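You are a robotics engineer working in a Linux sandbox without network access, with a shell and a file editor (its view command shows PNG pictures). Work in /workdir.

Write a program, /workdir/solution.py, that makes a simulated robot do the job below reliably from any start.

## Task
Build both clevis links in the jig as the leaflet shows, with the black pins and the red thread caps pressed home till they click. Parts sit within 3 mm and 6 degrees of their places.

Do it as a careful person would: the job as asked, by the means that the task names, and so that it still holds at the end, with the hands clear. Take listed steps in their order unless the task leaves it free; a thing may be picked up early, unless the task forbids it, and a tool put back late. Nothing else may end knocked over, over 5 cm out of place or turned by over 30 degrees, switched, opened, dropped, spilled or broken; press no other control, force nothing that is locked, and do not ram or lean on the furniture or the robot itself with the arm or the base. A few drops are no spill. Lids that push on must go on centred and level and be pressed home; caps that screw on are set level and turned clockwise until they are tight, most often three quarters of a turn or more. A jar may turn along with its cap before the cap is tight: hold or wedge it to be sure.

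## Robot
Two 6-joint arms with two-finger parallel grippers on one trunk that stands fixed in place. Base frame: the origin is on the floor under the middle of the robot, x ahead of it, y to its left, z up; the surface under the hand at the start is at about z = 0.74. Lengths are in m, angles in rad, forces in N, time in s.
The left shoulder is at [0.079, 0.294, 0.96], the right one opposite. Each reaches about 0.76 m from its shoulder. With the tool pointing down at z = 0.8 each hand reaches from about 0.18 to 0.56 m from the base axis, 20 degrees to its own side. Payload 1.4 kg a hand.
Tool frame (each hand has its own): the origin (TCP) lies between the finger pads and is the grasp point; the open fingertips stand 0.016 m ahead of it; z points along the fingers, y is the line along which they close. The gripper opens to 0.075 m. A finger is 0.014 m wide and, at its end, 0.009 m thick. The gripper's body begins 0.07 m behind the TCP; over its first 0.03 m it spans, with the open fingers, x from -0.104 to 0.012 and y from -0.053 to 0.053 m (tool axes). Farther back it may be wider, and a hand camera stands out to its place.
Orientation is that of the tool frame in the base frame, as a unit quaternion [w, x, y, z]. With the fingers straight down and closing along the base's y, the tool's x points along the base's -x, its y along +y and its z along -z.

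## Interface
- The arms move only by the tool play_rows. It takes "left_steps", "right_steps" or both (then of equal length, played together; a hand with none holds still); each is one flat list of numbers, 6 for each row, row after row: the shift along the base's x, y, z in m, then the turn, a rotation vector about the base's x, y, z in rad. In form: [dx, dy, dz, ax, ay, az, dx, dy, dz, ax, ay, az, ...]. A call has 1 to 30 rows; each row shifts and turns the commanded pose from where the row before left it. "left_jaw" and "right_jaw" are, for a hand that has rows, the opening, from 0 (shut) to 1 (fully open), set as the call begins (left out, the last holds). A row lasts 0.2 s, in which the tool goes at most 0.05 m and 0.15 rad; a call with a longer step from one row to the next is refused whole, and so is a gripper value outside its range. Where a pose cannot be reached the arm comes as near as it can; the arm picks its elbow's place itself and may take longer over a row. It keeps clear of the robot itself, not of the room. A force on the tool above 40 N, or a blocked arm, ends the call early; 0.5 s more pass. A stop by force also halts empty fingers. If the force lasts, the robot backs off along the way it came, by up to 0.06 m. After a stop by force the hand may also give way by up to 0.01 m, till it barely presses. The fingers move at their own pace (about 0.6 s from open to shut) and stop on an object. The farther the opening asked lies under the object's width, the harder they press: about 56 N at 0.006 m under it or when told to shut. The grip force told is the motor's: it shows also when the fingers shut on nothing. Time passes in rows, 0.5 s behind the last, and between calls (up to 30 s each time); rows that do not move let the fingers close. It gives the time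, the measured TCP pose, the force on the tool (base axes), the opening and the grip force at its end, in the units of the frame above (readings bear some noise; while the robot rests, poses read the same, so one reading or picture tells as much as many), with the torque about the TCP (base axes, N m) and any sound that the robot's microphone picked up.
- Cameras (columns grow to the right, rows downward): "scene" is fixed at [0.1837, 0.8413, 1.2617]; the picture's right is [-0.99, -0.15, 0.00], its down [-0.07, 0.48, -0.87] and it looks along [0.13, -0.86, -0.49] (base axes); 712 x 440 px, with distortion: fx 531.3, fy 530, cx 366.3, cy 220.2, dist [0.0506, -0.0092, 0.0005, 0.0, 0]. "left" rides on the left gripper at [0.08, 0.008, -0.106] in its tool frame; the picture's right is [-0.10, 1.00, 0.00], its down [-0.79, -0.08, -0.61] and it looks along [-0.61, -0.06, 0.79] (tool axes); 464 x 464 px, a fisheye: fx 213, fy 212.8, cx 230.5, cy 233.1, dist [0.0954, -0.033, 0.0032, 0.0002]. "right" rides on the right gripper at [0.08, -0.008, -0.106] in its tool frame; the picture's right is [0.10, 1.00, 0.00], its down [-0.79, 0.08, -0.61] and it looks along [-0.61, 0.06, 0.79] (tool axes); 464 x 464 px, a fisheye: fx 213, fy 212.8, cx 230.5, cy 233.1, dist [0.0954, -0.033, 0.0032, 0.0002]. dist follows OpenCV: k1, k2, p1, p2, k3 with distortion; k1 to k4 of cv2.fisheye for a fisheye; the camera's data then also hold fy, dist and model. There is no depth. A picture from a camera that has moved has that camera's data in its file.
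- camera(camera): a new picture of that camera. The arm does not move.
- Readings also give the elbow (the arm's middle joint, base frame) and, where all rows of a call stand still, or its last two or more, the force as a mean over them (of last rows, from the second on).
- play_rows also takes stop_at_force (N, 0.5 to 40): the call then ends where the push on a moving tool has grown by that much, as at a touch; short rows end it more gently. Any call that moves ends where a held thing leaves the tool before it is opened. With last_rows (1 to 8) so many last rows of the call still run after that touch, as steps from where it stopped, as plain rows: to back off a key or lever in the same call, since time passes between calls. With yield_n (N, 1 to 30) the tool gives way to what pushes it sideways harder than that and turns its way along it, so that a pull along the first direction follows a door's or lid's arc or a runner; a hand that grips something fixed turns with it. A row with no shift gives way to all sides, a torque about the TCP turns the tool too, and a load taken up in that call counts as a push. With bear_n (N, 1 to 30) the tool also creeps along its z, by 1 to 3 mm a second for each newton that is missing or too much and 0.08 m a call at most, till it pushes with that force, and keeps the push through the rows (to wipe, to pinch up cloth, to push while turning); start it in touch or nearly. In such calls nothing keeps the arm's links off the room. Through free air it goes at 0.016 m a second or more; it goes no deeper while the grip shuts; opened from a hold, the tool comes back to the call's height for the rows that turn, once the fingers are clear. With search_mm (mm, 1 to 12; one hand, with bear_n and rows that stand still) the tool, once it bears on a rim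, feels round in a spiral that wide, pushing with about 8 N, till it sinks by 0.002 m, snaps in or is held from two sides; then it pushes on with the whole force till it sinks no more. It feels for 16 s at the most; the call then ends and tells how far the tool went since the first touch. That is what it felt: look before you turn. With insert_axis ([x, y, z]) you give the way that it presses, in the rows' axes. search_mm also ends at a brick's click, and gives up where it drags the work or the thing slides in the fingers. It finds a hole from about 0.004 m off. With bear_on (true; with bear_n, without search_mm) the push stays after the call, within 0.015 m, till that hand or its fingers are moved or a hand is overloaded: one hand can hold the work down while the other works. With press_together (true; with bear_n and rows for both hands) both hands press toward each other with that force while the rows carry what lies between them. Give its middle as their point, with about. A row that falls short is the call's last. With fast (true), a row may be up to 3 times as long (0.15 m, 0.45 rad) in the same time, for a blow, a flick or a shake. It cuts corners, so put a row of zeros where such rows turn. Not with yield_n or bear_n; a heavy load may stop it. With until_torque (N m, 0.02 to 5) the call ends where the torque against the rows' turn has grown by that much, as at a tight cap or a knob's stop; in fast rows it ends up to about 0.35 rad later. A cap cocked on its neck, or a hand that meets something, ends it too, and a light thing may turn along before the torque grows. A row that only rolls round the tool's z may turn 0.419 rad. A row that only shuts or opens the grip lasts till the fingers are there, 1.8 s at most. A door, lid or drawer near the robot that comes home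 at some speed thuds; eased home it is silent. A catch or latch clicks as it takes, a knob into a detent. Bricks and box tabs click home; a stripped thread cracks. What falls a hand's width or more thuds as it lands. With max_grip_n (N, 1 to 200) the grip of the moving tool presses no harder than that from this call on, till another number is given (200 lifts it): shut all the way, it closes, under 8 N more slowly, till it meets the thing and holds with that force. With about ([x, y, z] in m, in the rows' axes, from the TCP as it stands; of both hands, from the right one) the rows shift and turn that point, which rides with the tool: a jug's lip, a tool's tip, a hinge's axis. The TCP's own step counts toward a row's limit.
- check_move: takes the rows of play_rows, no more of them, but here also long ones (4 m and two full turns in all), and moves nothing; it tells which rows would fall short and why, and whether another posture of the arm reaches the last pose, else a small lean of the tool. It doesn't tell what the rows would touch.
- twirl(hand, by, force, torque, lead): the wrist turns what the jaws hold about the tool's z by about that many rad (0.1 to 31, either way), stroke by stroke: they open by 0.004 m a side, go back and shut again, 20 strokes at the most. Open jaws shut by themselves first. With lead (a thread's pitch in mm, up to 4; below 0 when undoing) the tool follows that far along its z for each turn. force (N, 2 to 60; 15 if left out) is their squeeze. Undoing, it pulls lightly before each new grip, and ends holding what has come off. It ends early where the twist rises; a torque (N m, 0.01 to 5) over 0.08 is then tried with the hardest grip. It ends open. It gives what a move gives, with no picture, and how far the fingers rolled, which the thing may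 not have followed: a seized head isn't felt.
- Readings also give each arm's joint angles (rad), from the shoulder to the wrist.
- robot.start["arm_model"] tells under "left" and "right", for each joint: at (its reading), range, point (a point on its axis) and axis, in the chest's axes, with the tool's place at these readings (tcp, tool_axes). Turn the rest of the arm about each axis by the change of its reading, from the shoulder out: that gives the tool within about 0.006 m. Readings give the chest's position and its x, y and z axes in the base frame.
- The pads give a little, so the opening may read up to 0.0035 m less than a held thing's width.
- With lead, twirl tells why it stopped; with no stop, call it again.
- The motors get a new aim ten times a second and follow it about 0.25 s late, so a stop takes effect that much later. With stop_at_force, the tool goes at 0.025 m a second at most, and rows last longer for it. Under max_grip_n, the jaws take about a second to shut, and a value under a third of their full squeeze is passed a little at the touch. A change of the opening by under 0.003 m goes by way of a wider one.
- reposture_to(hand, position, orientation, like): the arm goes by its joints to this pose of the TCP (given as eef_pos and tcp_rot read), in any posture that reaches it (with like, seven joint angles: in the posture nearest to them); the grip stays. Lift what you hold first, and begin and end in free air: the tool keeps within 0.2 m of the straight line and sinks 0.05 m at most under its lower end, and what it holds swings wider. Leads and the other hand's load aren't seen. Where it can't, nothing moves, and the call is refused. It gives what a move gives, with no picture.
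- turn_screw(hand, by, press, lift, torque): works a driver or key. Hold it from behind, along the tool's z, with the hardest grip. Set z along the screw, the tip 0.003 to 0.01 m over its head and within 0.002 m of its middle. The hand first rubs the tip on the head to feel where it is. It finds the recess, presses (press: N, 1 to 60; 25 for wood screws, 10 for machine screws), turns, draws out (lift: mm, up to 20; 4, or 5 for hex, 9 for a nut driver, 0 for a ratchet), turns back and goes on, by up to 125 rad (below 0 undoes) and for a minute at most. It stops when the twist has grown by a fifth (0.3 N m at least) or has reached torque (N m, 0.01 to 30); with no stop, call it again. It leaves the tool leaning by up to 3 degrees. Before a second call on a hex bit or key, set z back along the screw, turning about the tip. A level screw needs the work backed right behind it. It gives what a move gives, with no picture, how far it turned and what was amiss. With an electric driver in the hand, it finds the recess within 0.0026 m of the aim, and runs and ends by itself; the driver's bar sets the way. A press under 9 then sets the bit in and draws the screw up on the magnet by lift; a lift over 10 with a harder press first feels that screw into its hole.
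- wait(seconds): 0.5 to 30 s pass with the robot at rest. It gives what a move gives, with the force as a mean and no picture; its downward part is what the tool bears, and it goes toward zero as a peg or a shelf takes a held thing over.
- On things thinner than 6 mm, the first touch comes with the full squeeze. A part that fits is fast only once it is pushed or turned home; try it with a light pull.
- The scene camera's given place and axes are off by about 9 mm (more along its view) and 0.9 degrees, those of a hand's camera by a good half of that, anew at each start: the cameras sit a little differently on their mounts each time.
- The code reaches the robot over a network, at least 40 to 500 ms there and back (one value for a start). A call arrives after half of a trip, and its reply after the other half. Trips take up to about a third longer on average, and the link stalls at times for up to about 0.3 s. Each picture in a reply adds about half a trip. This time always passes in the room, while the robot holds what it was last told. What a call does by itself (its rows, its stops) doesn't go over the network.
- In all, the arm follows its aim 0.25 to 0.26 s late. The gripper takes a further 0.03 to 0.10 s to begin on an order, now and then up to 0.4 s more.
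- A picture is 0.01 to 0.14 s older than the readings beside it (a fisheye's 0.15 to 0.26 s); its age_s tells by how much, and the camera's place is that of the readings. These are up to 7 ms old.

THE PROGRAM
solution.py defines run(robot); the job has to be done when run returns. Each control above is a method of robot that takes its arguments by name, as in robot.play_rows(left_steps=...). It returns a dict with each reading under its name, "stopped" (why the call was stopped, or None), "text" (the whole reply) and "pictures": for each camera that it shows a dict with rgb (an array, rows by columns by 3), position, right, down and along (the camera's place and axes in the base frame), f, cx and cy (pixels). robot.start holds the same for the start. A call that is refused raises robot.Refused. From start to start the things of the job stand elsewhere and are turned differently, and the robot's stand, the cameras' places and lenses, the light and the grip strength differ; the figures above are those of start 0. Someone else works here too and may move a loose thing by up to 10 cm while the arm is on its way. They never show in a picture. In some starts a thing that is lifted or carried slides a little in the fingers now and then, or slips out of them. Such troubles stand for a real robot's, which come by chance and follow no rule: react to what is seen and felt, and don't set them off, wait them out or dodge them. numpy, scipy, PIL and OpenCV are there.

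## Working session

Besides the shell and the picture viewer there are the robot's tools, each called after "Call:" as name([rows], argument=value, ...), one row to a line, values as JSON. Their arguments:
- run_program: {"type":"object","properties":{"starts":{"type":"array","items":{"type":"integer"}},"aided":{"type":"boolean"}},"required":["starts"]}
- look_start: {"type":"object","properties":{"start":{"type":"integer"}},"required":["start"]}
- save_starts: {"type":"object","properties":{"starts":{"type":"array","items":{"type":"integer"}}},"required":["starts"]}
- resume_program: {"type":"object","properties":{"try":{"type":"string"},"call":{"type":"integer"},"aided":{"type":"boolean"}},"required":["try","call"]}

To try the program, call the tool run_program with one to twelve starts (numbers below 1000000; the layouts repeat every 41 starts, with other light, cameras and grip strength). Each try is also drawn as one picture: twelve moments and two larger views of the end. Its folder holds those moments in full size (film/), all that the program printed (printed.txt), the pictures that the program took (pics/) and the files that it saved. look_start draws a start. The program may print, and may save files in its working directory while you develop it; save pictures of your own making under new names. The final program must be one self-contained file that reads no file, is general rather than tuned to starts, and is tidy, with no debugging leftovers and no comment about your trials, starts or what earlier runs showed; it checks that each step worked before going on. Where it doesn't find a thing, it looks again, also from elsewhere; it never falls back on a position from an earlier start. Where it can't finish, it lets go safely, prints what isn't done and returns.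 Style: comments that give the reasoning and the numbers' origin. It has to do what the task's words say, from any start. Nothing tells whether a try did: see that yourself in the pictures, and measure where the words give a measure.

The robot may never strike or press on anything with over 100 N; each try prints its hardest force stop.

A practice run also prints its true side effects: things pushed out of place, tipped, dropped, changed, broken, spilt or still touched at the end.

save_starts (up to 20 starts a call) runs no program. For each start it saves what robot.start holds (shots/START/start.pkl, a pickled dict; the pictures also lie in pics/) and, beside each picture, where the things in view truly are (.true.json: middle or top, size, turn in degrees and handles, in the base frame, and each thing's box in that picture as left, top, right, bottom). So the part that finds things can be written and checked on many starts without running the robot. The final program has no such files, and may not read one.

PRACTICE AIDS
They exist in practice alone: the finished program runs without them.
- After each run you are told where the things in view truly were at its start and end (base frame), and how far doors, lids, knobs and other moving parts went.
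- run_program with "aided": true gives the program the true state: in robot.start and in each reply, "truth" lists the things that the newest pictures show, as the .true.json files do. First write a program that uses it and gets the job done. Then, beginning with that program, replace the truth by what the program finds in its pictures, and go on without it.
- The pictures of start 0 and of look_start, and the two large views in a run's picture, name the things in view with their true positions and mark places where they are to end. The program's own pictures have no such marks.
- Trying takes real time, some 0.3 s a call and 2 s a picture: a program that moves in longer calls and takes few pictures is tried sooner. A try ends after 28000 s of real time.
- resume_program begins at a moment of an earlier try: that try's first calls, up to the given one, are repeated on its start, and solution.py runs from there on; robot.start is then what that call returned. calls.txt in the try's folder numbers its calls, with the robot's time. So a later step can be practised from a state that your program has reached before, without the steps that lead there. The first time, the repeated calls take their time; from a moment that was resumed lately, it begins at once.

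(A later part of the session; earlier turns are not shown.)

```bash
cd /workdir && cat src/70_skills.py src/75_fit.py
```

```text
# ---------------------------------------------------------------- picking a part up and putting it down

class Load:
    """A part in a hand; H is its pose in the tool frame."""

    def __init__(self, part, H, tool):
        self.shape, self.H, self.prior, self.match = part.shape, H, H, 0.0
        # The pads centre it and square it. How high it lay is known least well.
        level = tool[:3, :3].T @ np.c_[unit(np.cross(tool[:3, 1], UP)), tool[:3, 1], UP]
        self.cov = (spread((0.8, 0.3, 0.8), 0, H[:3, :3].T @ level)
                    + self.scatter(0, (1, 1.2, 1.5 if part.kind in NESTS else 1)))

    def scatter(self, shift, turn):
        """A covariance from deviations along the tool's axes."""
        G = inv(self.H)
        return spread(shift, turn, G[:3, :3], act(G, PAD))

    def refit(self, view, screens=()):
        """Measure how the part lies in the fingers; False if it should show but does not. Its distance from
        the camera hardly shows, so the fit starts from how it was gripped, unless it has clearly slid since."""
        if SLAB.hides(view.T[:3, 3], act(view.tool, [PAD]), 8 * MM)[0]:
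            return True
        found = fit(view, self.shape, view.tool @ self.prior, self.cov, screens, 500)
        say("held", fmt(step_between(self.H, inv(view.tool) @ found.T)), "m%.2f s%.2f l%d" % (found.match, found.support, found.length))  #dbg
        if found.match < max(self.match - 0.15, 0.6):
            slid = fit(view, self.shape, view.tool @ self.H, self.scatter((3, 0.5, 3), (3, 7, 3)), screens, 3000)
            say("SLID?", fmt(step_between(self.H, inv(view.tool) @ slid.T)), "m%.2f>%.2f s%.2f>%.2f" % (found.match, slid.match, found.support, slid.support))  #dbg
            if slid.match + slid.support > found.match + found.support + 0.25:
                found, self.prior = slid, inv(view.tool) @ slid.T
        if found.match > 0.45:
            self.H, self.match = inv(view.tool) @ found.T, found.match
        keep(view, self.shape, view.tool @ self.H, "held", screens)  #dbg
        return found.match > 0.45 or not found.length

    def shift(self, by):
        """Take the part to lie farther by this vector (tool axes) than the pictures had it."""
        self.H, self.prior = pose(by) @ self.H, pose(by) @ self.prior

    def points(self):
        return act(self.H, np.vstack(self.shape.corners)[::3])


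class Carrier:
    """One arm moving one part."""

    def __init__(self, station, move):
        self.station, self.world, self.move = station, station.world, move
        self.part, self.kind = move.part, move.part.kind
        self.arm = station.use(move.hand)
        self.load = self.picked_at = self.turn = None

    def opening(self, T):
        return self.move.width + spare(self.kind, T)

    def first_look(self, hover, opening):
        """A picture of the part along another line than from the pose hover, if it can be with the wrist as there."""
        station, middle, room = self.station, self.part.middle(), self.world.room(self.part)
        T, sights, dislike = station.lookouts(middle, np.vstack([hover[None, :3, :3], LOOKING]), opening, room)
        parallax = np.arccos(np.clip(sights @ unit(middle - act(hover, EYE)), -1, 1)) / DEG
        turn = np.linalg.norm(T[:, :3, :3] - hover[:3, :3], axis=(1, 2))
        best = station.best_of(T, dislike + np.maximum(40 - parallax, 0) / 10 + turn, opening, room, [self.arm.hand])
        say("lookout", best and ypr(T[best[1]]), best and "parallax %.0f steep %.0f" % (parallax[best[1]], np.arccos(-sights[best[1], 2]) / DEG))  #dbg
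        self.arm.travel(T[best[1]] if best else self.arm.aloft(raised(hover, 0.05), 0), self.world.room(), opening)
        return self.arm.look()

    def approach(self):
        """Go up to the part; returns its pose as the hand sees it, or None if the plan no longer holds."""
        arm, world, move, part = self.arm, self.world, self.move, self.part
        opening, planned = self.opening(part.T), part.T
        first = self.first_look(part.T @ move.G @ HOVER, opening)
        world.notice([first], around(part.middle(), 0.06))
        keep(first, part.shape, part.T, "hover")  #dbg
        say("first", fmt(step_between(planned, part.T)), part.seen_in is first)  #dbg
        if part not in world.loose or part.seen_in is not first or part.T[:3, 2] @ planned[:3, 2] < 0:
            return None
        T, room = part.T @ move.G, world.room(part)
        if not np.isfinite(pose_costs(world.calibration, room, arm.hand, raised(T, 3 * MM)[None], opening)[0]):
            return None
        arm.travel(raised(T @ HOVER, 0.02), world.room())
        arm.line(T @ HOVER, step=0.01)
        # Away from the jig the hand's height over the table is known to only some 1.6 mm, so the part's distance is
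        # also taken from where the two lines of sight cross. The move between the pictures is good to 1.2 mm.
        seen, cov = part.T, on_table(self.kind, part.T, 3, 2, lift=1.6)
        around_it = [(shape, at, 0) for shape, at in world.things(part)[1:]]
        for view in (first, arm.look()):
            found = fit(view, part.shape, seen, cov, around_it, 800)
            keep(view, part.shape, found.T, "hover")  #dbg
            say("hover", fmt(step_between(part.T, found.T)), "m%.2f s%.2f l%d" % (found.match, found.support, found.length))  #dbg
            if found.match > 0.5:
                seen, cov = found.T, found.cov + spread(1.2, 0.3)
            elif view is not first and found.length > 40 and not SLAB.hides(view.T[:3, 3], part.middle()[None], 0.02)[0]:
                return None         # it has been moved meanwhile
        return seen

    def pick(self, seen):
        arm, move, part = self.arm, self.move, self.part
        T, room = seen @ move.G, self.world.room(part)
        clearance = room.gap(room.tight, fingers(part.T @ move.G, self.opening(seen)))
        arm.line(T @ pose((0, 0, -0.028)), raised(T @ pose((0, 0, -0.015)), 5 * MM), step=0.011)
        # The pads give about a millimetre. A cap that reads wider has been caught together with the rack's ribs.
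        widest = move.width + (0 if self.kind == "cap" else 2 * MM)
        for higher in (0, 2.5 * MM):
            if higher:
                arm.grip(self.opening(seen))
            if not arm.settle(raised(T, higher), (1.5, 1.5, 1), clearance):
                raise Trouble(f"the fingers do not get down to the {self.kind}")
            # Shutting, the pads move the part only along their own y and square it to themselves.
            missed = untwist(inv(arm.pose()) @ T) * (1, 0, 1, 0, 1, 0)
            arm.grip(0)
            say("width", arm.width / MM, move.width / MM, fmt(missed))  #dbg
            if arm.width < widest:
                break
        if not move.width - 4 * MM < arm.width < widest:
            raise Trouble(f"the fingers did not get the {self.kind}")
        self.load, self.picked_at = Load(part, twist(missed) @ inv(move.G), T), arm.pose()
        self.world.loose.remove(part)
        self.station.handled.add(self.kind)
        free = pose(part.way_out) @ arm.pose()
        arm.line(free, raised(free, 0.022), step=0.005 if part.way_out.any() else 0.012)
        if not self.load.refit(arm.look()):
            raise Trouble(f"the {self.kind} does not lie in the fingers as it should")

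    def holding(self):
        return self.load is not None and self.arm.width > 5 * MM

    def tool_for(self, T, shift=(0, 0, 0)):
        """The tool's pose that puts the part at T, shifted by so many mm in that frame."""
        return T @ pose(np.multiply(shift, MM)) @ self.turn @ inv(self.load.H)

    def cost_of(self, place, room):
        """The cost of bringing the part there as it is held now, and the best turn of it."""
        grips = Grips([(inv(self.load.H), self.move.width, 0)])
        cost, turn = grip_costs(self.world.calibration, room, self.arm.hand, self.kind, place.way, grips, False)
        return cost[0], turn[0] if np.isfinite(cost[0]) else self.move.turn

    def carry(self, place):
        """Take the part to the start of its way in."""
        room = self.world.room()
        self.turn = TURNS[self.kind][self.cost_of(place, room)[1]]
        self.arm.travel(self.tool_for(place.way[0]), room, load=self.load.points())

    def let_go(self):
        self.part.T, self.load = self.arm.pose() @ self.load.H, None
        self.arm.grip(self.opening(self.part.T))
        self.arm.line(raised(self.arm.pose(), 0.02), step=0.01)

    def set_down(self, tool, T):
        """Lower the part until it rests at T, and leave it there; tool is the tool's pose for that."""
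        self.arm.line(raised(tool, 4 * MM), step=0.008, learn=0.5)
        self.arm.line(raised(tool, -3.5 * MM), step=0.003, learn=0)
        self.arm.relax()
        self.let_go()
        self.part.T, self.part.way_out = T, np.zeros(3)
        self.world.loose.append(self.part)

    def put_down(self, place):
        self.carry(place)
        self.load.refit(self.arm.look())
        self.set_down(self.tool_for(place.way[-1]), place.way[-1] @ self.turn)

    def put_back(self):
        """Lay the part where it came from, or on a free spot if it came out of its seat."""
        room = self.world.room()
        if self.part.way_out.any():
            self.put_down(min(stopovers(self.world, room, self.kind), key=lambda place: self.cost_of(place, room)[0]))
        else:
            self.arm.travel(raised(self.picked_at, 0.02), room, load=self.load.points())
            self.set_down(self.picked_at, self.part.T)

    def withdraw(self):
        """Open the empty fingers and draw them up."""
        arm, self.load = self.arm, None
        arm.grip(max(arm.width + 0.004, self.opening(self.part.T)))
        arm.line(raised(arm.pose(), 0.025), step=0.012)


# ---------------------------------------------------------------- fitting a part to its seat
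# A fork goes in along its -x, all other parts along their -z. Sizes are in mm.

# How far a part is from its seat when its leading end meets the peg, the rails, the hole or the stud.
MOUTH = {"blue": 9.3, "green": 9.3, "bush": 9.4, "fork": 46.0, "pin": 29.7, "cap": 20.0}
# Where its other end lies, on which the shut fingers can push, and the forces (N) to try in turn.
# About 5 N make a pin or a cap click; 10 N sideways would bend the wrist too far.
PUSHING = {"blue": (4.5, (6,)), "green": (4.5, (6,)), "bush": (5.5, (6,)), "fork": (57.5, (2,)),
           "pin": (21.2, (6, 12, 20)), "cap": (10.9, (5, 8))}
CLICKING = ("pin", "cap")
# Where a round part can be stood on something firm and flat beside its mouth, from its seat, and how high
# over the plate that is: the bar where the saddle carries it, the fork's back, and the plate itself.
FOOTHOLDS = {"bush": ((-22, 0, 9.4), SADDLE + 9), "pin": ((16, 0, 29.7), 2 * FORK_HEIGHT), "cap": ((3.7, 0, 27), 0)}
# Aims for getting in, along the line of sight and across it; the arm's own aim scatters by some 0.7 mm.
AIMS = ((0, 0), (0, 0), (-1, 0), (1, 0), (0, 0), (0, 0.9), (0, -0.9), (-2, 0), (2, 0), (0, 0))
ENTERED = {"pin": 10, "cap": 5}     # so far past the mouth it is surely in; a pin has to have reached the bush
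FINGER_END = 6.0        # the thickness of a finger where it pushes sideways


class Blocked(Trouble):
    """A part that is held as it should be finds no way into its seat."""


def bases_of(seat):
    """The seats of the parts that this one goes into or onto, the one that it meets first coming last."""
    kind, nest, end = seat
    bar, fork = (nest, nest, 0), ("fork", nest, end)
    return {"bush": [bar], "pin": [bar, fork], "cap": [fork]}.get(kind, [])


class Fitter(Carrier):
    """One arm bringing one part to its seat; target is that seat's pose as the last picture had it."""

    def __init__(self, station, move):
        super().__init__(station, move)
        self.seat, self.out = move.goal.seat, np.eye(3)[0 if self.kind == "fork" else 2]
        self.jig = self.target = None
        self.left_at = MOUTH[self.kind]         # how far from its seat it may be once it is let go
        self.felt = 0.0                         # how far from it the last push ended

    # ---- looking

    def sight(self, view, learn=False):
        """Measure the part and its seat in the same picture, so that the arm's errors cancel."""
        world = self.world
        if self.load and not self.holding():
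            raise Trouble(f"the {self.kind} has slipped out")

        def screens(jig, without=None):
            own = view.tool @ self.load.H if self.load else self.part.T
            return ([(part.shape, jig @ part.T, 1.5 * MM) for seat, part in world.seated.items() if seat != without]
                    + [(self.part.shape, own, 1.5 * MM)] * (without != self.seat))

        found = sight_jig(world.calibration, view, screens(world.calibration.jig()), learn)
        say("jig m%.2f l%d" % (found.match, found.length), fmt(step_between(world.calibration.jig(), found.T)), np.sqrt(np.diag(found.cov)[:3]) / MM)  #dbg
        self.jig = world.calibration.jig() if view.jig is None else view.jig
        keep(view, JIG, self.jig, "jig", screens(self.jig))  #dbg
        if self.load:
            self.load.refit(view, screens(self.jig, self.seat))
        self.target = self.jig @ seat_pose(*self.seat)
        for base in bases_of(self.seat):
            # On its pegs a bar can turn by 3 degrees. A fork slides between its rails until it is pinned.
            part, slides = world.seated[base], self.kind == "pin" and self.load is not None
            play = spread((0.3, 0.3, 0.2), (0.2, 0.2, 1.6)) if base[0] in NESTS else spread(
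                (2 if slides else 0.4, 0.9, 0.2), (0.2, 0.2, 2))
            found = fit(view, part.shape, self.jig @ seat_pose(*base), play, screens(self.jig, base), 1000)
            say("base m%.2f l%d" % (found.match, found.length), fmt(untwist(inv(self.jig @ seat_pose(*base)) @ found.T)), base[0])  #dbg
            keep(view, part.shape, found.T, "base", screens(self.jig, base))  #dbg
            if found.match > 0.5 and found.length > 80:
                part.T = inv(self.jig) @ found.T
            self.target = self.seat_on(base)

    def seat_on(self, base):
        """The seat's pose as it lies on that seated part."""
        return self.jig @ self.world.seated[base].T @ inv(seat_pose(*base)) @ seat_pose(*self.seat)

    def offset(self):
        """Where the held part is, in mm from its seat."""
        return (inv(self.target) @ self.arm.pose() @ self.load.H)[:3, 3] / MM

    def out_by(self, T):
        return (inv(self.target) @ T)[:3, 3] @ self.out / MM

    def inspect(self, view):
        """How far out of its seat the part that was let go lies; None if it does not lie on its way in."""
        self.sight(view)
        free = spread((3, 1, 0.4), (1, 0.5, 1.5)) if self.kind == "fork" else spread((0.5, 0.5, 2.5), 1.5)
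        others = [(part.shape, raised(self.jig @ part.T, -2 * MM), 0) for part in self.world.seated.values()]
        fits = [fit(view, self.part.shape, self.target @ pose(self.out * far * MM), free, others, 600)
                for far in np.arange(0, self.left_at + 3, 8)]
        # Seen from straight above, a part's height hardly shows; then what the fingers felt decides.
        found = max(fits, key=lambda found: found.match + found.support - 0.025 * abs(self.out_by(found.T) - self.felt))
        say("SEATED m%.2f s%.2f l%d" % (found.match, found.support, found.length), fmt(untwist(inv(self.target) @ found.T)), np.array([f.match + f.support for f in fits]))  #dbg
        keep(view, self.part.shape, found.T, "seated", others)  #dbg
        if found.match + found.support > 1.22:      # the bar's eye alone gives a fork's outline up to 1.2
            self.part.T = found.T
            return self.out_by(found.T)

    def clicked(self):
        """The catch snaps as it takes, and pops if it is pulled out again."""
        return self.kind in CLICKING and self.station.sounds[-1:] in (["snap"], ["click"])

    # ---- with the part in the fingers

    def line_up(self, shift, tolerance):
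        """Bring the part to its seat, shifted so, till a picture shows it there within the tolerances."""
        for _ in range(4):
            self.arm.line(self.tool_for(self.target, shift), step=0.006, learn=0.5, shake=True)
            self.sight(self.arm.look())
            say("line_up", self.offset() - shift, fmt(step_between(self.tool_for(self.target, shift), self.arm.pose()))[3:])  #dbg
            if np.linalg.norm((self.offset() - shift) / tolerance) < 1:
                break

    def advance(self, shift):
        """Move slowly where the part may touch: the soft arm pushes with under 1 N for each mm held back."""
        self.arm.line(self.tool_for(self.target, shift), step=0.0025, learn=0)
        say("advance", np.array(shift), self.offset(), self.station.sounds)  #dbg
        return self.offset()

    def press(self, tool, point, forces):
        """Press toward the seat with growing force, until a click."""
        for force in forces:
            if not self.clicked():
                self.arm.press(tool, -self.target[:3, :3] @ self.out * force, point)
                say("press", force, fmt(step_between(tool, self.arm.pose())), self.station.sounds)  #dbg
        self.arm.relax()

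    def go_in(self, aim):
        """From just before the mouth, feel whether the part goes in at aim; returns how far it got."""
        mouth = MOUTH[self.kind]
        at = self.advance(aim - (6 if self.kind == "pin" else 8) * UP)
        if self.kind == "pin" and at[2] < mouth - 2.5:
            # Once it is in the fork's upper ear, the pin draws the fork into line with the bush.
            self.target = self.seat_on(bases_of(self.seat)[0])
            self.advance(aim - 6 * UP)
        if self.kind in CLICKING and at[2] < mouth - 2.5:
            at = self.advance(aim - 16 * UP)
        return at

    def line_of_sight(self):
        """From the camera to the held part, in the tool's axes."""
        return unit(self.load.H[:3, 3] - self.world.calibration.mount(self.arm.hand)[:3, 3])

    def grip_higher(self, by):
        """Grip the part afresh where it stands."""
        arm = self.arm
        arm.relax()
        stands = arm.pose() @ self.load.H
        arm.grip(self.opening(stands))
        arm.settle(raised(arm.pose(), by), (1.5, 1.5, 1))
        arm.grip(0)
        self.load = Load(self.part, inv(arm.pose()) @ stands, arm.pose())
        self.load.shift((0, -self.load.H[1, 3], 0))
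        say("REGRIP", self.load.H[:3, 3] / MM, arm.width / MM)  #dbg

    def gauge(self, regrip=True):
        """A picture tells the held part's place well but for its distance from the camera. Stood on
        something, it has a known height, and that gives the distance, unless a fingertip touches first."""
        shift, level = FOOTHOLDS[self.kind]
        rest = self.tool_for(self.target, shift)
        self.arm.line(raised(rest, 4 * MM), step=0.006, learn=0)
        self.arm.line(raised(rest, -4.5 * MM), step=0.003, learn=0)
        self.sight(self.arm.look())
        tool, ray = inv(self.jig) @ self.arm.pose(), self.line_of_sight()
        gap = act(tool @ self.load.H, np.vstack(self.part.shape.corners))[:, 2].min() - level * MM
        tips, dip = fingers(tool, self.arm.width)[:, 2].min() - level * MM, -tool[2, :3] @ ray
        if tips > MM:
            # The gap is measured to 0.45 mm, the distance was known to 2 mm: (0.45 / 2) ** 2 = 0.05.
            self.load.shift(ray * gap * dip / (dip ** 2 + 0.05))
        say("GAUGE gap %.1f tips %.1f dip %.2f" % (gap / MM, tips / MM, dip), fmt(step_between(rest, self.arm.pose()))[:3])  #dbg
        if self.kind == "bush" and regrip and tips < 4.3 * MM:
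            # The fingertips would meet the bar before it is clear that the bush has gone in.
            self.grip_higher(6 * MM - tips)
            self.gauge(regrip=False)
            return
        self.arm.line(raised(self.arm.pose(), 4.5 * MM), step=0.004, learn=0)

    def enter(self):
        """Get the part's leading end onto the pegs or the stud, or into the hole; the chamfers catch it
        from about a millimetre off."""
        mouth = MOUTH[self.kind]
        for count, (along, across) in enumerate(AIMS):
            if count in (0, 4) and self.kind in FOOTHOLDS:
                self.gauge()
            ray = unit(self.target[:3, :3].T @ self.arm.pose()[:3, :3] @ self.line_of_sight() * (1, 1, 0))
            aim = along * ray + across * np.cross(ray, UP) + mouth * UP
            self.line_up(aim + 3.5 * UP, (0.8, 0.8, 2.5))
            at = self.go_in(aim)
            if at[2] < mouth - ENTERED.get(self.kind, 3):
                return
            say("BLOCKED", at, ray)  #dbg
            self.advance(at * (1, 1, 0) + (mouth + 4) * UP)
        raise Blocked(f"the {self.kind} does not go in")

    def drop_in(self):
        """A bar or a bush: the fingertips meet the work first, and it falls the last bit."""
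        self.enter()
        self.press(self.tool_for(self.target), self.load.H[:3, 3], (2,))

    def snap_in(self):
        self.enter()
        for _ in range(3):
            if self.offset()[2] > 5 and not self.clicked():
                self.advance((0, 0, max(2, self.offset()[2] - 12)))
        # If it does not click now it is cocked in the fingers, and more force would not help.
        self.press(self.tool_for(self.target), self.load.H[:3, 3], (5, 7))

    def lay_in(self):
        """A fork is set on the plate with just its round nose between the rails, which then guide it. Held, it
        would jam on the bar as the wrist bends, so it is let go before that and pushed the rest of the way."""
        self.line_up((43, 0, 3.5), (2, 1.3, 2))
        if (np.abs(self.advance((43, 0, 0))[1:]) > (2.6, 3.8)).any():
            raise Blocked("the fork does not get down between its rails")
        if self.move.width < 0.05:      # else a finger is in front of its nose
            self.advance((28, 0, 0))
        self.left_at = self.felt = self.offset()[0]
        self.advance((self.left_at, 0, -2))
        self.arm.relax()

    def fit_in(self):
        self.carry(self.move.place)
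        self.sight(self.arm.look(), learn=True)
        self.station.sounds.clear()
        {"fork": self.lay_in, "pin": self.snap_in, "cap": self.snap_in}.get(self.kind, self.drop_in)()
        self.let_go()

    def is_in(self):
        """Whether the held part is so far in that drawing it out might take the others along."""
        offset = self.offset()
        return offset @ self.out < MOUTH[self.kind] - 5 and np.linalg.norm(np.cross(offset, self.out)) < 5

    def back_out(self):
        """Draw the held part back from the mouth."""
        far = MOUTH[self.kind] + 6 - self.offset() @ self.out
        self.arm.line(pose(self.target[:3, :3] @ self.out * max(far, 0) * MM) @ self.arm.pose(), step=0.005, learn=0)

    # ---- with the part let go

    def pushing_grips(self):
        """Poses of the tool in the seat's frame, its shut fingers on the seated part's end, with their point
        of touch and lean. Parts that lie level are pushed with the outside of a finger, the others with the tips."""
        end, outward = self.out * PUSHING[self.kind][0] * MM, self.target[:3, :3] @ self.out
        level = abs(outward[2]) < 0.5
        yaws = heading(outward) + np.array([90, -90]) * DEG if level else np.arange(-120, 121, 15) * DEG
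        for yaw, tilt in product(yaws, (-30, -25, -18, -10, 0, 10, 20)):
            R = tool_axes(yaw, tilt * DEG)
            x, z = near_tip(tilt, 7 * level)
            touch = np.array([x, -np.sign(R[:, 1] @ outward) * FINGER_END * level, z]) * MM
            yield inv(self.target) @ pose(act(self.target, end) - R @ touch, R), touch, abs(tilt)

    def push(self):
        """Push the part home with shut fingers; a fork only if it is seen to lie straight before its seat."""
        G, touch, lean = (np.array(column) for column in zip(*self.pushing_grips()))
        opening = {"bush": 0.011, "fork": 0, "cap": 0}.get(self.kind, 0.005)
        back, near = (pose(self.out * far * MM) for far in (self.left_at + 6, 6))
        ways = np.stack([self.target @ back @ G, self.target @ near @ G], 1)
        # Where loose parts leave no room at all, they have to be brushed aside.
        best = (self.station.best_of(ways, lean / 20, opening, self.world.room())
                or self.station.best_of(ways, lean / 20, opening, Room(self.world.fixed(), self.world.walls)))
        if not best:
            raise Trouble(f"no hand gets behind the {self.kind}")
        self.arm, G, touch = self.station.use(best[0]), G[best[1]], touch[best[1]]
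        say("PUSH", best[0], ypr(self.target @ G), self.left_at)  #dbg
        room = Room(self.world.things() + [(self.part.shape, self.part.T)], self.world.walls)
        self.arm.travel(raised(self.target @ back @ G, 0.018 * (opening == 0)), room, opening)
        if self.kind != "fork":
            self.sight(self.arm.look())
        elif self.inspect(self.arm.look()) is None:
            return
        self.arm.line(self.target @ back @ G, step=0.006, learn=0.5, shake=True)
        self.arm.settle(self.target @ back @ G, (2, 2, 1.5))
        self.arm.line(self.target @ G, step=0.004, learn=0)
        self.press(self.target @ G, touch, PUSHING[self.kind][1])
        self.felt = self.out_by(self.arm.pose() @ inv(G))
        say("felt", self.felt)  #dbg
        clear = self.target @ pose(self.out * 0.008) @ inv(self.target) @ self.arm.pose()
        self.arm.line(clear, raised(clear, 0.02), step=0.008, learn=0)

    def is_home(self):
        """Pins and caps are home when they have clicked; the others when a picture shows them there."""
        if self.kind in CLICKING:
            return self.clicked()
        far = self.inspect(self.arm.look())
        return far is not None and far < 1.8

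    def finish(self):
        """See the part home. If that fails, it counts as loose again."""
        world, part = self.world, self.part
        home = self.kind != "fork" and self.is_home()
        for _ in range(2):
            if not home:
                self.push()
                home = self.is_home()
        far = None
        for yaw in (0, 1, -1):
            view = not home and far is None and self.station.view_of(self.target[:3, 3], yaw)
            if view:
                self.arm, far = self.station.arms[view.hand], self.inspect(view)
                home = far is not None and far < 2.2 and self.kind not in CLICKING
        if home:
            say("HOME", self.seat)  #dbg
            part.T = seat_pose(*self.seat)
            world.seated[self.seat] = part
        elif far is None:
            self.station.find_again(part, self.target[:3, 3], self.picked_at[:3, 3])
        else:
            say("STUCK", self.seat, far)  #dbg
            part.way_out = self.target[:3, :3] @ self.out * max(MOUTH[self.kind] + 2 - far, 1) * MM
            part.failures += 1
            world.loose.append(part)
```

Call:
run_program(starts=[41,55,59,66,79,45,46,51,60,53], aided=true)

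```text
start 41: the program ran to its end; ended at 1646 s after 801 calls; force stops 0; side effects: none; picture: runs/022_start41/film.png
truly, at the start (base frame, m): blue link bar middle [0.372, 0.054, 0.745], turned 81.0 degrees; bronze bush middle [0.304, -0.301, 0.745], turned 137.0 degrees; steel clevis fork middle [0.191, 0.321, 0.752], turned 68.0 degrees; bronze bush middle [0.187, -0.113, 0.745], turned -112.0 degrees; steel clevis fork middle [0.246, 0.347, 0.752], turned 87.0 degrees; green link bar middle [0.433, 0.268, 0.745], turned -134.0 degrees; bronze bush middle [0.505, 0.005, 0.745], turned 39.0 degrees; steel clevis fork middle [0.319, 0.361, 0.752], turned 128.0 degrees; bronze bush middle [0.266, -0.254, 0.745], turned 100.0 degrees; steel clevis fork middle [0.52, 0.208, 0.752], turned 98.0 degrees; black lock pin middle [0.317, -0.229, 0.761], turned 64.0 degrees; red thread cap middle [0.422, -0.078, 0.754], turned -86.0 degrees; black lock pin middle [0.473, 0.057, 0.761], turned -113.0 degrees; red thread cap middle [0.425, -0.118, 0.754], turned -86.0 degrees; black lock pin middle [0.591, -0.053, 0.748], turned 142.0 degrees; red thread cap middle [0.427, -0.158, 0.754], turned -86.0 degrees
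truly, at the end (base frame, m): blue link bar middle [0.285, 0.1, 0.763], turned 90.0 degrees; bronze bush middle [0.285, 0.04, 0.764], turned 159.0 degrees; steel clevis fork middle [0.191, 0.321, 0.752], turned 68.0 degrees; bronze bush middle [0.204, 0.052, 0.764], turned -146.0 degrees; steel clevis fork middle [0.285, 0.018, 0.764], turned -84.0 degrees; green link bar middle [0.205, 0.1, 0.763], turned -91.0 degrees; steel clevis fork middle [0.205, 0.171, 0.764], turned 85.0 degrees; steel clevis fork middle [0.285, 0.183, 0.764], turned 89.0 degrees; black lock pin middle [0.285, 0.04, 0.768], turned 54.0 degrees; red thread cap middle [0.206, 0.199, 0.764], turned 179.0 degrees; black lock pin middle [0.205, 0.148, 0.768], turned -144.0 degrees; red thread cap middle [0.286, 0.211, 0.764], turned 180.0 degrees; black lock pin middle [0.591, -0.053, 0.748], turned 142.0 degrees; red thread cap middle [0.427, -0.158, 0.754], turned -87.0 degrees; black lock pin middle [0.285, 0.16, 0.768], turned -125.0 degrees; red thread cap middle [0.286, -0.011, 0.764], turned 1.0 degrees
ABORT
undone 4 bad 8 wall 2623

start 55: the program ran to its end; ended at 867 s after 456 calls; force stops 0; side effects: none; picture: runs/022_start55/film.png
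truly, at the start (base frame, m): blue link bar middle [0.354, 0.059, 0.745], turned -88.0 degrees; bronze bush middle [0.194, -0.175, 0.745], turned -2.0 degrees; steel clevis fork middle [0.183, 0.327, 0.752], turned 120.0 degrees; bronze bush middle [0.56, -0.227, 0.745], turned -19.0 degrees; steel clevis fork middle [0.296, 0.261, 0.752], turned 98.0 degrees; green link bar middle [0.463, 0.056, 0.745], turned 80.0 degrees; bronze bush middle [0.318, -0.331, 0.745], turned 149.0 degrees; steel clevis fork middle [0.366, 0.313, 0.752], turned 100.0 degrees; bronze bush middle [0.488, -0.324, 0.745], turned 177.0 degrees; steel clevis fork middle [0.296, 0.377, 0.752], turned 54.0 degrees; black lock pin middle [0.321, -0.223, 0.761], turned 140.0 degrees; red thread cap middle [0.387, -0.13, 0.754], turned -90.0 degrees; black lock pin middle [0.248, -0.129, 0.761], turned 111.0 degrees; red thread cap middle [0.387, -0.17, 0.754], turned -90.0 degrees; black lock pin middle [0.427, -0.073, 0.761], turned -52.0 degrees; red thread cap middle [0.387, -0.21, 0.754], turned -90.0 degrees
truly, at the end (base frame, m): blue link bar middle [0.285, 0.05, 0.763], turned -88.0 degrees; bronze bush middle [0.204, 0.099, 0.764], turned 8.0 degrees; steel clevis fork middle [0.183, 0.327, 0.752], turned 120.0 degrees; steel clevis fork middle [0.285, 0.131, 0.764], turned 90.0 degrees; green link bar middle [0.205, 0.05, 0.763], turned 90.0 degrees; bronze bush middle [0.205, 0.002, 0.764], turned 162.0 degrees; steel clevis fork middle [0.285, -0.032, 0.764], turned -90.0 degrees; steel clevis fork middle [0.196, 0.152, 0.764], turned 115.0 degrees; black lock pin middle [0.321, -0.223, 0.761], turned 140.0 degrees; red thread cap middle [0.387, -0.13, 0.754], turned -90.0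 degrees; black lock pin middle [0.248, -0.129, 0.761], turned 111.0 degrees; red thread cap middle [0.387, -0.17, 0.754], turned -90.0 degrees; black lock pin middle [0.427, -0.073, 0.761], turned -52.0 degrees; red thread cap middle [0.387, -0.21, 0.754], turned -90.0 degrees; black lock pin middle [0.406, -0.407, 0.761], turned -8.0 degrees; red thread cap middle [0.387, -0.25, 0.754], turned -90.0 degrees
Trouble with a fork: the right arm fell short of a pose
ABORT
undone 10 bad 8 wall 1227

start 59: the program ran to its end; ended at 1833 s after 796 calls; force stops 0; side effects: none; picture: runs/022_start59/film.png
truly, at the start (base frame, m): blue link bar middle [0.418, 0.263, 0.745], turned -176.0 degrees; bronze bush middle [0.45, 0.091, 0.745], turned -83.0 degrees; steel clevis fork middle [0.207, 0.36, 0.752], turned 108.0 degrees; bronze bush middle [0.49, 0.018, 0.745], turned 24.0 degrees; steel clevis fork middle [0.307, 0.369, 0.752], turned 103.0 degrees; green link bar middle [0.561, 0.274, 0.745], turned -111.0 degrees; bronze bush middle [0.34, -0.112, 0.745], turned 179.0 degrees; steel clevis fork middle [0.384, 0.37, 0.752], turned 91.0 degrees; bronze bush middle [0.203, -0.121, 0.745], turned -142.0 degrees; steel clevis fork middle [0.467, 0.356, 0.752], turned 62.0 degrees; black lock pin middle [0.52, 0.084, 0.761], turned 51.0 degrees; red thread cap middle [0.421, -0.106, 0.754], turned -98.0 degrees; black lock pin middle [0.644, -0.153, 0.761], turned 9.0 degrees; red thread cap middle [0.415, -0.145, 0.754], turned -98.0 degrees; black lock pin middle [0.301, -0.046, 0.761], turned -19.0 degrees; red thread cap middle [0.41, -0.185, 0.754], turned -98.0 degrees
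truly, at the end (base frame, m): blue link bar middle [0.335, 0.1, 0.763], turned 90.0 degrees; steel clevis fork middle [0.335, 0.018, 0.764], turned -89.0 degrees; steel clevis fork middle [0.255, 0.029, 0.764], turned -99.0 degrees; green link bar middle [0.255, 0.1, 0.763], turned -90.0 degrees; steel clevis fork middle [0.255, 0.17, 0.764], turned 94.0 degrees; steel clevis fork middle [0.335, 0.182, 0.764], turned 89.0 degrees; black lock pin middle [0.255, 0.052, 0.768], turned 70.0 degrees; red thread cap middle [0.255, 0.198, 0.764], turned -180.0 degrees; black lock pin middle [0.335, 0.16, 0.768], turned 180.0 degrees; red thread cap middle [0.416, -0.146, 0.754], turned -99.0 degrees; black lock pin middle [0.282, -0.049, 0.748], turned -67.0 degrees; red thread cap middle [0.336, 0.21, 0.764], turned 179.0 degrees; black lock pin middle [0.255, 0.148, 0.768], turned -178.0 degrees; red thread cap middle [0.404, -0.224, 0.754], turned -98.0 degrees; wooden pin board middle [0.44, -0.169, 0.755], turned -98.0 degrees
ABORT
undone 3 bad 8 wall 2817

start 66: the program ran to its end; ended at 1723 s after 816 calls; force stops 0; side effects: none; picture: runs/022_start66/film.png
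truly, at the start (base frame, m): blue link bar middle [0.396, 0.061, 0.745], turned -96.0 degrees; bronze bush middle [0.463, -0.033, 0.745], turned 29.0 degrees; steel clevis fork middle [0.179, 0.316, 0.752], turned 71.0 degrees; bronze bush middle [0.515, -0.304, 0.745], turned 155.0 degrees; steel clevis fork middle [0.271, 0.287, 0.752], turned 119.0 degrees; green link bar middle [0.399, 0.374, 0.745], turned 15.0 degrees; bronze bush middle [0.3, -0.164, 0.745], turned 111.0 degrees; steel clevis fork middle [0.419, 0.191, 0.752], turned 61.0 degrees; bronze bush middle [0.214, -0.254, 0.745], turned -7.0 degrees; steel clevis fork middle [0.369, 0.287, 0.752], turned 112.0 degrees; black lock pin middle [0.367, -0.367, 0.761], turned -108.0 degrees; red thread cap middle [0.388, -0.091, 0.754], turned -99.0 degrees; black lock pin middle [0.518, -0.169, 0.761], turned -65.0 degrees; red thread cap middle [0.381, -0.131, 0.754], turned -99.0 degrees; black lock pin middle [0.221, -0.103, 0.761], turned 59.0 degrees; red thread cap middle [0.375, -0.17, 0.754], turned -99.0 degrees
truly, at the end (base frame, m): blue link bar middle [0.285, 0.05, 0.763], turned -89.0 degrees; bronze bush middle [0.232, 0.113, 0.757], turned -129.0 degrees; steel clevis fork middle [0.179, 0.316, 0.752], turned 71.0 degrees; steel clevis fork middle [0.391, 0.198, 0.752], turned -180.0 degrees; green link bar middle [0.205, 0.05, 0.763], turned -90.0 degrees; bronze bush middle [0.285, 0.11, 0.769], turned 177.0 degrees; steel clevis fork middle [0.205, -0.021, 0.764], turned -95.0 degrees; steel clevis fork middle [0.205, 0.122, 0.764], turned 91.0 degrees; black lock pin middle [0.205, 0.002, 0.768], turned 113.0 degrees; red thread cap middle [0.204, 0.15, 0.764], turned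 -180.0 degrees; black lock pin middle [0.518, -0.169, 0.761], turned -65.0 degrees; red thread cap middle [0.381, -0.131, 0.754], turned -99.0 degrees; black lock pin middle [0.205, 0.098, 0.768], turned 132.0 degrees; red thread cap middle [0.375, -0.17, 0.754], turned -99.0 degrees; black lock pin middle [0.269, 0.054, 0.769], turned 41.0 degrees; red thread cap middle [0.205, -0.049, 0.764], turned 0.0 degrees
ABORT
undone 8 bad 8 wall 2775

start 79: the program ran to its end; ended at 670 s after 379 calls; force stops 0; side effects: none; picture: runs/022_start79/film.png
truly, at the start (base frame, m): blue link bar middle [0.44, 0.105, 0.745], turned 168.0 degrees; bronze bush middle [0.328, -0.211, 0.745], turned 34.0 degrees; steel clevis fork middle [0.18, 0.294, 0.752], turned 101.0 degrees; bronze bush middle [0.326, -0.317, 0.745], turned 170.0 degrees; steel clevis fork middle [0.262, 0.263, 0.752], turned 90.0 degrees; green link bar middle [0.498, 0.281, 0.745], turned -114.0 degrees; bronze bush middle [0.399, 0.18, 0.745], turned -69.0 degrees; steel clevis fork middle [0.359, 0.264, 0.752], turned 102.0 degrees; bronze bush middle [0.431, 0.002, 0.745], turned 144.0 degrees; steel clevis fork middle [0.42, 0.291, 0.752], turned 84.0 degrees; black lock pin middle [0.536, -0.131, 0.761], turned 31.0 degrees; red thread cap middle [0.397, -0.126, 0.754], turned -93.0 degrees; black lock pin middle [0.24, -0.231, 0.761], turned 98.0 degrees; red thread cap middle [0.395, -0.165, 0.754], turned -93.0 degrees; black lock pin middle [0.187, -0.329, 0.761], turned 168.0 degrees; red thread cap middle [0.393, -0.205, 0.754], turned -93.0 degrees
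truly, at the end (base frame, m): blue link bar middle [0.285, 0.05, 0.763], turned 89.0 degrees; steel clevis fork middle [0.178, 0.302, 0.752], turned 100.0 degrees; bronze bush middle [0.203, 0.002, 0.764], turned 171.0 degrees; steel clevis fork middle [0.205, 0.119, 0.764], turned 90.0 degrees; green link bar middle [0.205, 0.05, 0.763], turned 87.0 degrees; bronze bush middle [0.284, -0.01, 0.764], turned -163.0 degrees; steel clevis fork middle [0.285, 0.131, 0.764], turned 91.0 degrees; steel clevis fork middle [0.205, -0.019, 0.764], turned -90.0 degrees; black lock pin middle [0.536, -0.131, 0.761], turned 31.0 degrees; red thread cap middle [0.397, -0.126, 0.754], turned -93.0 degrees; black lock pin middle [0.24, -0.231, 0.761], turned 98.0 degrees; red thread cap middle [0.395, -0.165, 0.754], turned -93.0 degrees; black lock pin middle [0.187, -0.329, 0.761], turned 168.0 degrees; red thread cap middle [0.393, -0.205, 0.754], turned -93.0 degrees; black lock pin middle [0.532, -0.332, 0.761], turned 10.0 degrees; red thread cap middle [0.391, -0.245, 0.754], turned -93.0 degrees
Trouble with a fork: the left arm fell short of a pose
Trouble with a lock pin: the left arm fell short of a pose
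ABORT
Short('the left arm fell short of a pose')
undone 9 bad 12 wall 986

start 45: the program ran to its end; ended at 1392 s after 707 calls; force stops 0; side effects: none; picture: runs/022_start45/film.png
truly, at the start (base frame, m): blue link bar middle [0.553, 0.014, 0.745], turned 89.0 degrees; bronze bush middle [0.506, -0.006, 0.745], turned -47.0 degrees; steel clevis fork middle [0.316, 0.271, 0.752], turned 83.0 degrees; bronze bush middle [0.731, -0.31, 0.745], turned 47.0 degrees; steel clevis fork middle [0.435, 0.273, 0.752], turned 111.0 degrees; green link bar middle [0.563, 0.171, 0.745], turned 178.0 degrees; bronze bush middle [0.323, -0.172, 0.745], turned 65.0 degrees; steel clevis fork middle [0.492, 0.245, 0.752], turned 86.0 degrees; bronze bush middle [0.292, -0.125, 0.745], turned 28.0 degrees; steel clevis fork middle [0.589, 0.279, 0.752], turned 48.0 degrees; black lock pin middle [0.664, 0.248, 0.761], turned 101.0 degrees; red thread cap middle [0.504, -0.125, 0.754], turned -80.0 degrees; black lock pin middle [0.613, 0.128, 0.761], turned 39.0 degrees; red thread cap middle [0.512, -0.164, 0.754], turned -80.0 degrees; black lock pin middle [0.629, -0.02, 0.761], turned -141.0 degrees; red thread cap middle [0.519, -0.204, 0.754], turned -80.0 degrees
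truly, at the end (base frame, m): blue link bar middle [0.435, 0.05, 0.763], turned 90.0 degrees; steel clevis fork middle [0.435, 0.132, 0.764], turned 90.0 degrees; steel clevis fork middle [0.355, 0.121, 0.764], turned 91.0 degrees; green link bar middle [0.355, 0.05, 0.763], turned 90.0 degrees; steel clevis fork middle [0.355, -0.021, 0.764], turned -86.0 degrees; steel clevis fork middle [0.435, -0.033, 0.764], turned -89.0 degrees; black lock pin middle [0.435, -0.01, 0.768], turned 11.0 degrees; red thread cap middle [0.354, 0.149, 0.764], turned -179.0 degrees; black lock pin middle [0.355, 0.098, 0.768], turned 148.0 degrees; red thread cap middle [0.435, -0.062, 0.764], turned 1.0 degrees; black lock pin middle [0.435, 0.11, 0.768], turned 138.0 degrees; red thread cap middle [0.356, -0.049, 0.764], turned 1.0 degrees; black lock pin middle [0.355, 0.002, 0.768], turned -94.0 degrees; red thread cap middle [0.436, 0.161, 0.764], turned 179.0 degrees; green plug middle [0.377, 0.59, 0.747], turned -90.0 degrees; wooden pin board middle [0.543, -0.179, 0.755], turned -80.0 degrees
undone 0 bad 0 wall 2016

start 46: the program ran to its end; ended at 1412 s after 733 calls; force stops 0; side effects: none; picture: runs/022_start46/film.png
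truly, at the start (base frame, m): blue link bar middle [0.531, 0.017, 0.745], turned -90.0 degrees; bronze bush middle [0.484, -0.19, 0.745], turned -5.0 degrees; steel clevis fork middle [0.355, 0.228, 0.752], turned 117.0 degrees; bronze bush middle [0.586, -0.088, 0.745], turned -99.0 degrees; steel clevis fork middle [0.427, 0.233, 0.752], turned 79.0 degrees; green link bar middle [0.639, 0.095, 0.745], turned 118.0 degrees; bronze bush middle [0.66, -0.159, 0.745], turned -60.0 degrees; steel clevis fork middle [0.499, 0.22, 0.752], turned 99.0 degrees; bronze bush middle [0.352, -0.266, 0.745], turned 159.0 degrees; steel clevis fork middle [0.56, 0.225, 0.752], turned 89.0 degrees; black lock pin middle [0.747, -0.29, 0.761], turned -112.0 degrees; red thread cap middle [0.542, -0.167, 0.754], turned -92.0 degrees; black lock pin middle [0.473, -0.035, 0.761], turned -153.0 degrees; red thread cap middle [0.54, -0.207, 0.754], turned -92.0 degrees; black lock pin middle [0.558, -0.354, 0.761], turned -50.0 degrees; red thread cap middle [0.539, -0.247, 0.754], turned -92.0 degrees
truly, at the end (base frame, m): blue link bar middle [0.435, 0.0, 0.763], turned -90.0 degrees; steel clevis fork middle [0.355, 0.071, 0.764], turned 90.0 degrees; steel clevis fork middle [0.435, -0.083, 0.764], turned -90.0 degrees; green link bar middle [0.355, 0.0, 0.763], turned 90.0 degrees; steel clevis fork middle [0.435, 0.083, 0.764], turned 91.0 degrees; steel clevis fork middle [0.355, -0.071, 0.764], turned -86.0 degrees; black lock pin middle [0.435, 0.06, 0.768], turned 116.0 degrees; red thread cap middle [0.355, 0.099, 0.764], turned 180.0 degrees; black lock pin middle [0.355, 0.048, 0.768], turned -32.0 degrees; red thread cap middle [0.356, -0.099, 0.764], turned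 1.0 degrees; black lock pin middle [0.354, -0.048, 0.768], turned -139.0 degrees; red thread cap middle [0.435, -0.112, 0.764], turned 0.0 degrees; black lock pin middle [0.435, -0.06, 0.768], turned -167.0 degrees; red thread cap middle [0.434, 0.111, 0.764], turned -179.0 degrees
undone 0 bad 0 wall 2101

start 51: the program ran to its end; ended at 793 s after 332 calls; force stops 0; side effects: none; picture: runs/022_start51/film.png
truly, at the start (base frame, m): blue link bar middle [0.523, 0.08, 0.745], turned -68.0 degrees; bronze bush middle [0.51, -0.025, 0.745], turned -101.0 degrees; steel clevis fork middle [0.353, 0.302, 0.752], turned 107.0 degrees; bronze bush middle [0.299, -0.298, 0.745], turned -66.0 degrees; steel clevis fork middle [0.412, 0.302, 0.752], turned 88.0 degrees; green link bar middle [0.666, 0.039, 0.745], turned -88.0 degrees; bronze bush middle [0.742, -0.164, 0.745], turned 27.0 degrees; steel clevis fork middle [0.501, 0.325, 0.752], turned 108.0 degrees; bronze bush middle [0.568, -0.357, 0.745], turned 19.0 degrees; steel clevis fork middle [0.516, 0.215, 0.752], turned 85.0 degrees; black lock pin middle [0.556, 0.281, 0.761], turned 134.0 degrees; red thread cap middle [0.497, -0.133, 0.754], turned -84.0 degrees; black lock pin middle [0.56, 0.014, 0.761], turned 90.0 degrees; red thread cap middle [0.501, -0.173, 0.754], turned -84.0 degrees; black lock pin middle [0.63, -0.12, 0.761], turned 52.0 degrees; red thread cap middle [0.506, -0.213, 0.754], turned -84.0 degrees
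truly, at the end (base frame, m): blue link bar middle [0.435, 0.05, 0.763], turned -90.0 degrees; bronze bush middle [0.357, 0.098, 0.764], turned 85.0 degrees; steel clevis fork middle [0.353, 0.302, 0.752], turned 107.0 degrees; bronze bush middle [0.353, 0.003, 0.764], turned -97.0 degrees; steel clevis fork middle [0.412, 0.302, 0.752], turned 88.0 degrees; green link bar middle [0.355, 0.05, 0.763], turned -92.0 degrees; bronze bush middle [0.742, -0.164, 0.745], turned 27.0 degrees; steel clevis fork middle [0.501, 0.325, 0.752], turned 108.0 degrees; bronze bush middle [0.435, -0.01, 0.764], turned -65.0 degrees; steel clevis fork middle [0.516, 0.215, 0.752], turned 85.0 degrees; black lock pin middle [0.556, 0.281, 0.761], turned 134.0 degrees; red thread cap middle [0.497, -0.133, 0.754], turned -84.0 degrees; black lock pin middle [0.56, 0.014, 0.761], turned 90.0 degrees; red thread cap middle [0.501, -0.173, 0.754], turned -84.0 degrees; black lock pin middle [0.63, -0.12, 0.761], turned 52.0 degrees; red thread cap middle [0.506, -0.213, 0.754], turned -84.0 degrees
ABORT
undone 13 bad 8 wall 1322

start 60: the program ran to its end; ended at 1267 s after 737 calls; force stops 0; side effects: none; picture: runs/022_start60/film.png
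truly, at the start (base frame, m): blue link bar middle [0.563, -0.073, 0.745], turned -3.0 degrees; bronze bush middle [0.332, -0.235, 0.745], turned -154.0 degrees; steel clevis fork middle [0.366, 0.26, 0.752], turned 106.0 degrees; bronze bush middle [0.389, -0.29, 0.745], turned 104.0 degrees; steel clevis fork middle [0.511, 0.15, 0.752], turned 108.0 degrees; green link bar middle [0.612, 0.162, 0.745], turned -101.0 degrees; bronze bush middle [0.526, 0.01, 0.745], turned 106.0 degrees; steel clevis fork middle [0.493, 0.259, 0.752], turned 85.0 degrees; bronze bush middle [0.31, -0.169, 0.745], turned 16.0 degrees; steel clevis fork middle [0.544, 0.268, 0.752], turned 101.0 degrees; black lock pin middle [0.493, -0.166, 0.761], turned -22.0 degrees; red thread cap middle [0.555, -0.236, 0.754], turned -113.0 degrees; black lock pin middle [0.634, 0.05, 0.761], turned -117.0 degrees; red thread cap middle [0.539, -0.273, 0.754], turned -113.0 degrees; black lock pin middle [0.671, -0.035, 0.761], turned -147.0 degrees; red thread cap middle [0.523, -0.31, 0.754], turned -113.0 degrees
truly, at the end (base frame, m): blue link bar middle [0.435, 0.0, 0.763], turned 90.0 degrees; steel clevis fork middle [0.435, 0.083, 0.764], turned 90.0 degrees; bronze bush middle [0.435, -0.06, 0.764], turned 90.0 degrees; steel clevis fork middle [0.355, 0.071, 0.764], turned 90.0 degrees; green link bar middle [0.355, 0.0, 0.763], turned -90.0 degrees; steel clevis fork middle [0.435, -0.083, 0.764], turned -91.0 degrees; steel clevis fork middle [0.355, -0.071, 0.764], turned -81.0 degrees; black lock pin middle [0.355, -0.048, 0.768], turned -72.0 degrees; red thread cap middle [0.434, -0.112, 0.764], turned -1.0 degrees; black lock pin middle [0.435, 0.06, 0.768], turned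 152.0 degrees; red thread cap middle [0.435, 0.111, 0.764], turned -179.0 degrees; black lock pin middle [0.355, 0.048, 0.768], turned 74.0 degrees; red thread cap middle [0.354, 0.099, 0.764], turned -180.0 degrees; black lock pin middle [0.435, -0.06, 0.768], turned 173.0 degrees; red thread cap middle [0.355, -0.099, 0.764], turned 1.0 degrees; green plug middle [0.377, 0.54, 0.747], turned -90.0 degrees
undone 0 bad 0 wall 1913

start 53: the program ran to its end; ended at 1701 s after 900 calls; force stops 1, the hardest at 40 N; side effects: none; picture: runs/022_start53/film.png
truly, at the start (base frame, m): blue link bar middle [0.409, -0.112, 0.745], turned -118.0 degrees; bronze bush middle [0.193, -0.122, 0.745], turned -82.0 degrees; steel clevis fork middle [0.269, 0.184, 0.752], turned 78.0 degrees; bronze bush middle [0.211, -0.286, 0.745], turned -51.0 degrees; steel clevis fork middle [0.336, 0.17, 0.752], turned 102.0 degrees; green link bar middle [0.433, 0.08, 0.745], turned 132.0 degrees; bronze bush middle [0.515, -0.422, 0.745], turned 80.0 degrees; steel clevis fork middle [0.418, 0.197, 0.752], turned 81.0 degrees; bronze bush middle [0.357, -0.347, 0.745], turned 170.0 degrees; steel clevis fork middle [0.474, 0.237, 0.752], turned 95.0 degrees; black lock pin middle [0.257, -0.283, 0.761], turned -85.0 degrees; red thread cap middle [0.413, -0.223, 0.754], turned -90.0 degrees; black lock pin middle [0.509, -0.347, 0.75], turned 91.0 degrees; red thread cap middle [0.413, -0.263, 0.754], turned -90.0 degrees; black lock pin middle [0.242, -0.405, 0.761], turned 12.0 degrees; red thread cap middle [0.413, -0.303, 0.754], turned -90.0 degrees
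truly, at the end (base frame, m): blue link bar middle [0.335, -0.05, 0.763], turned -90.0 degrees; steel clevis fork middle [0.335, 0.033, 0.764], turned 90.0 degrees; steel clevis fork middle [0.255, 0.02, 0.764], turned 91.0 degrees; green link bar middle [0.255, -0.05, 0.763], turned 90.0 degrees; steel clevis fork middle [0.335, -0.133, 0.764], turned -90.0 degrees; steel clevis fork middle [0.255, -0.121, 0.764], turned -97.0 degrees; black lock pin middle [0.255, -0.098, 0.768], turned 129.0 degrees; red thread cap middle [0.336, 0.061, 0.764], turned 180.0 degrees; black lock pin middle [0.335, -0.11, 0.768], turned 37.0 degrees; red thread cap middle [0.335, -0.161, 0.764], turned 0.0 degrees; black lock pin middle [0.255, -0.002, 0.768], turned 102.0 degrees; red thread cap middle [0.254, -0.149, 0.764], turned -1.0 degrees; black lock pin middle [0.335, 0.01, 0.768], turned 120.0 degrees; red thread cap middle [0.254, 0.049, 0.764], turned -178.0 degrees; wooden pin board middle [0.438, -0.281, 0.755], turned -92.0 degrees; green air hose middle [0.405, 0.515, 0.743]
undone 0 bad 5 wall 2606
```

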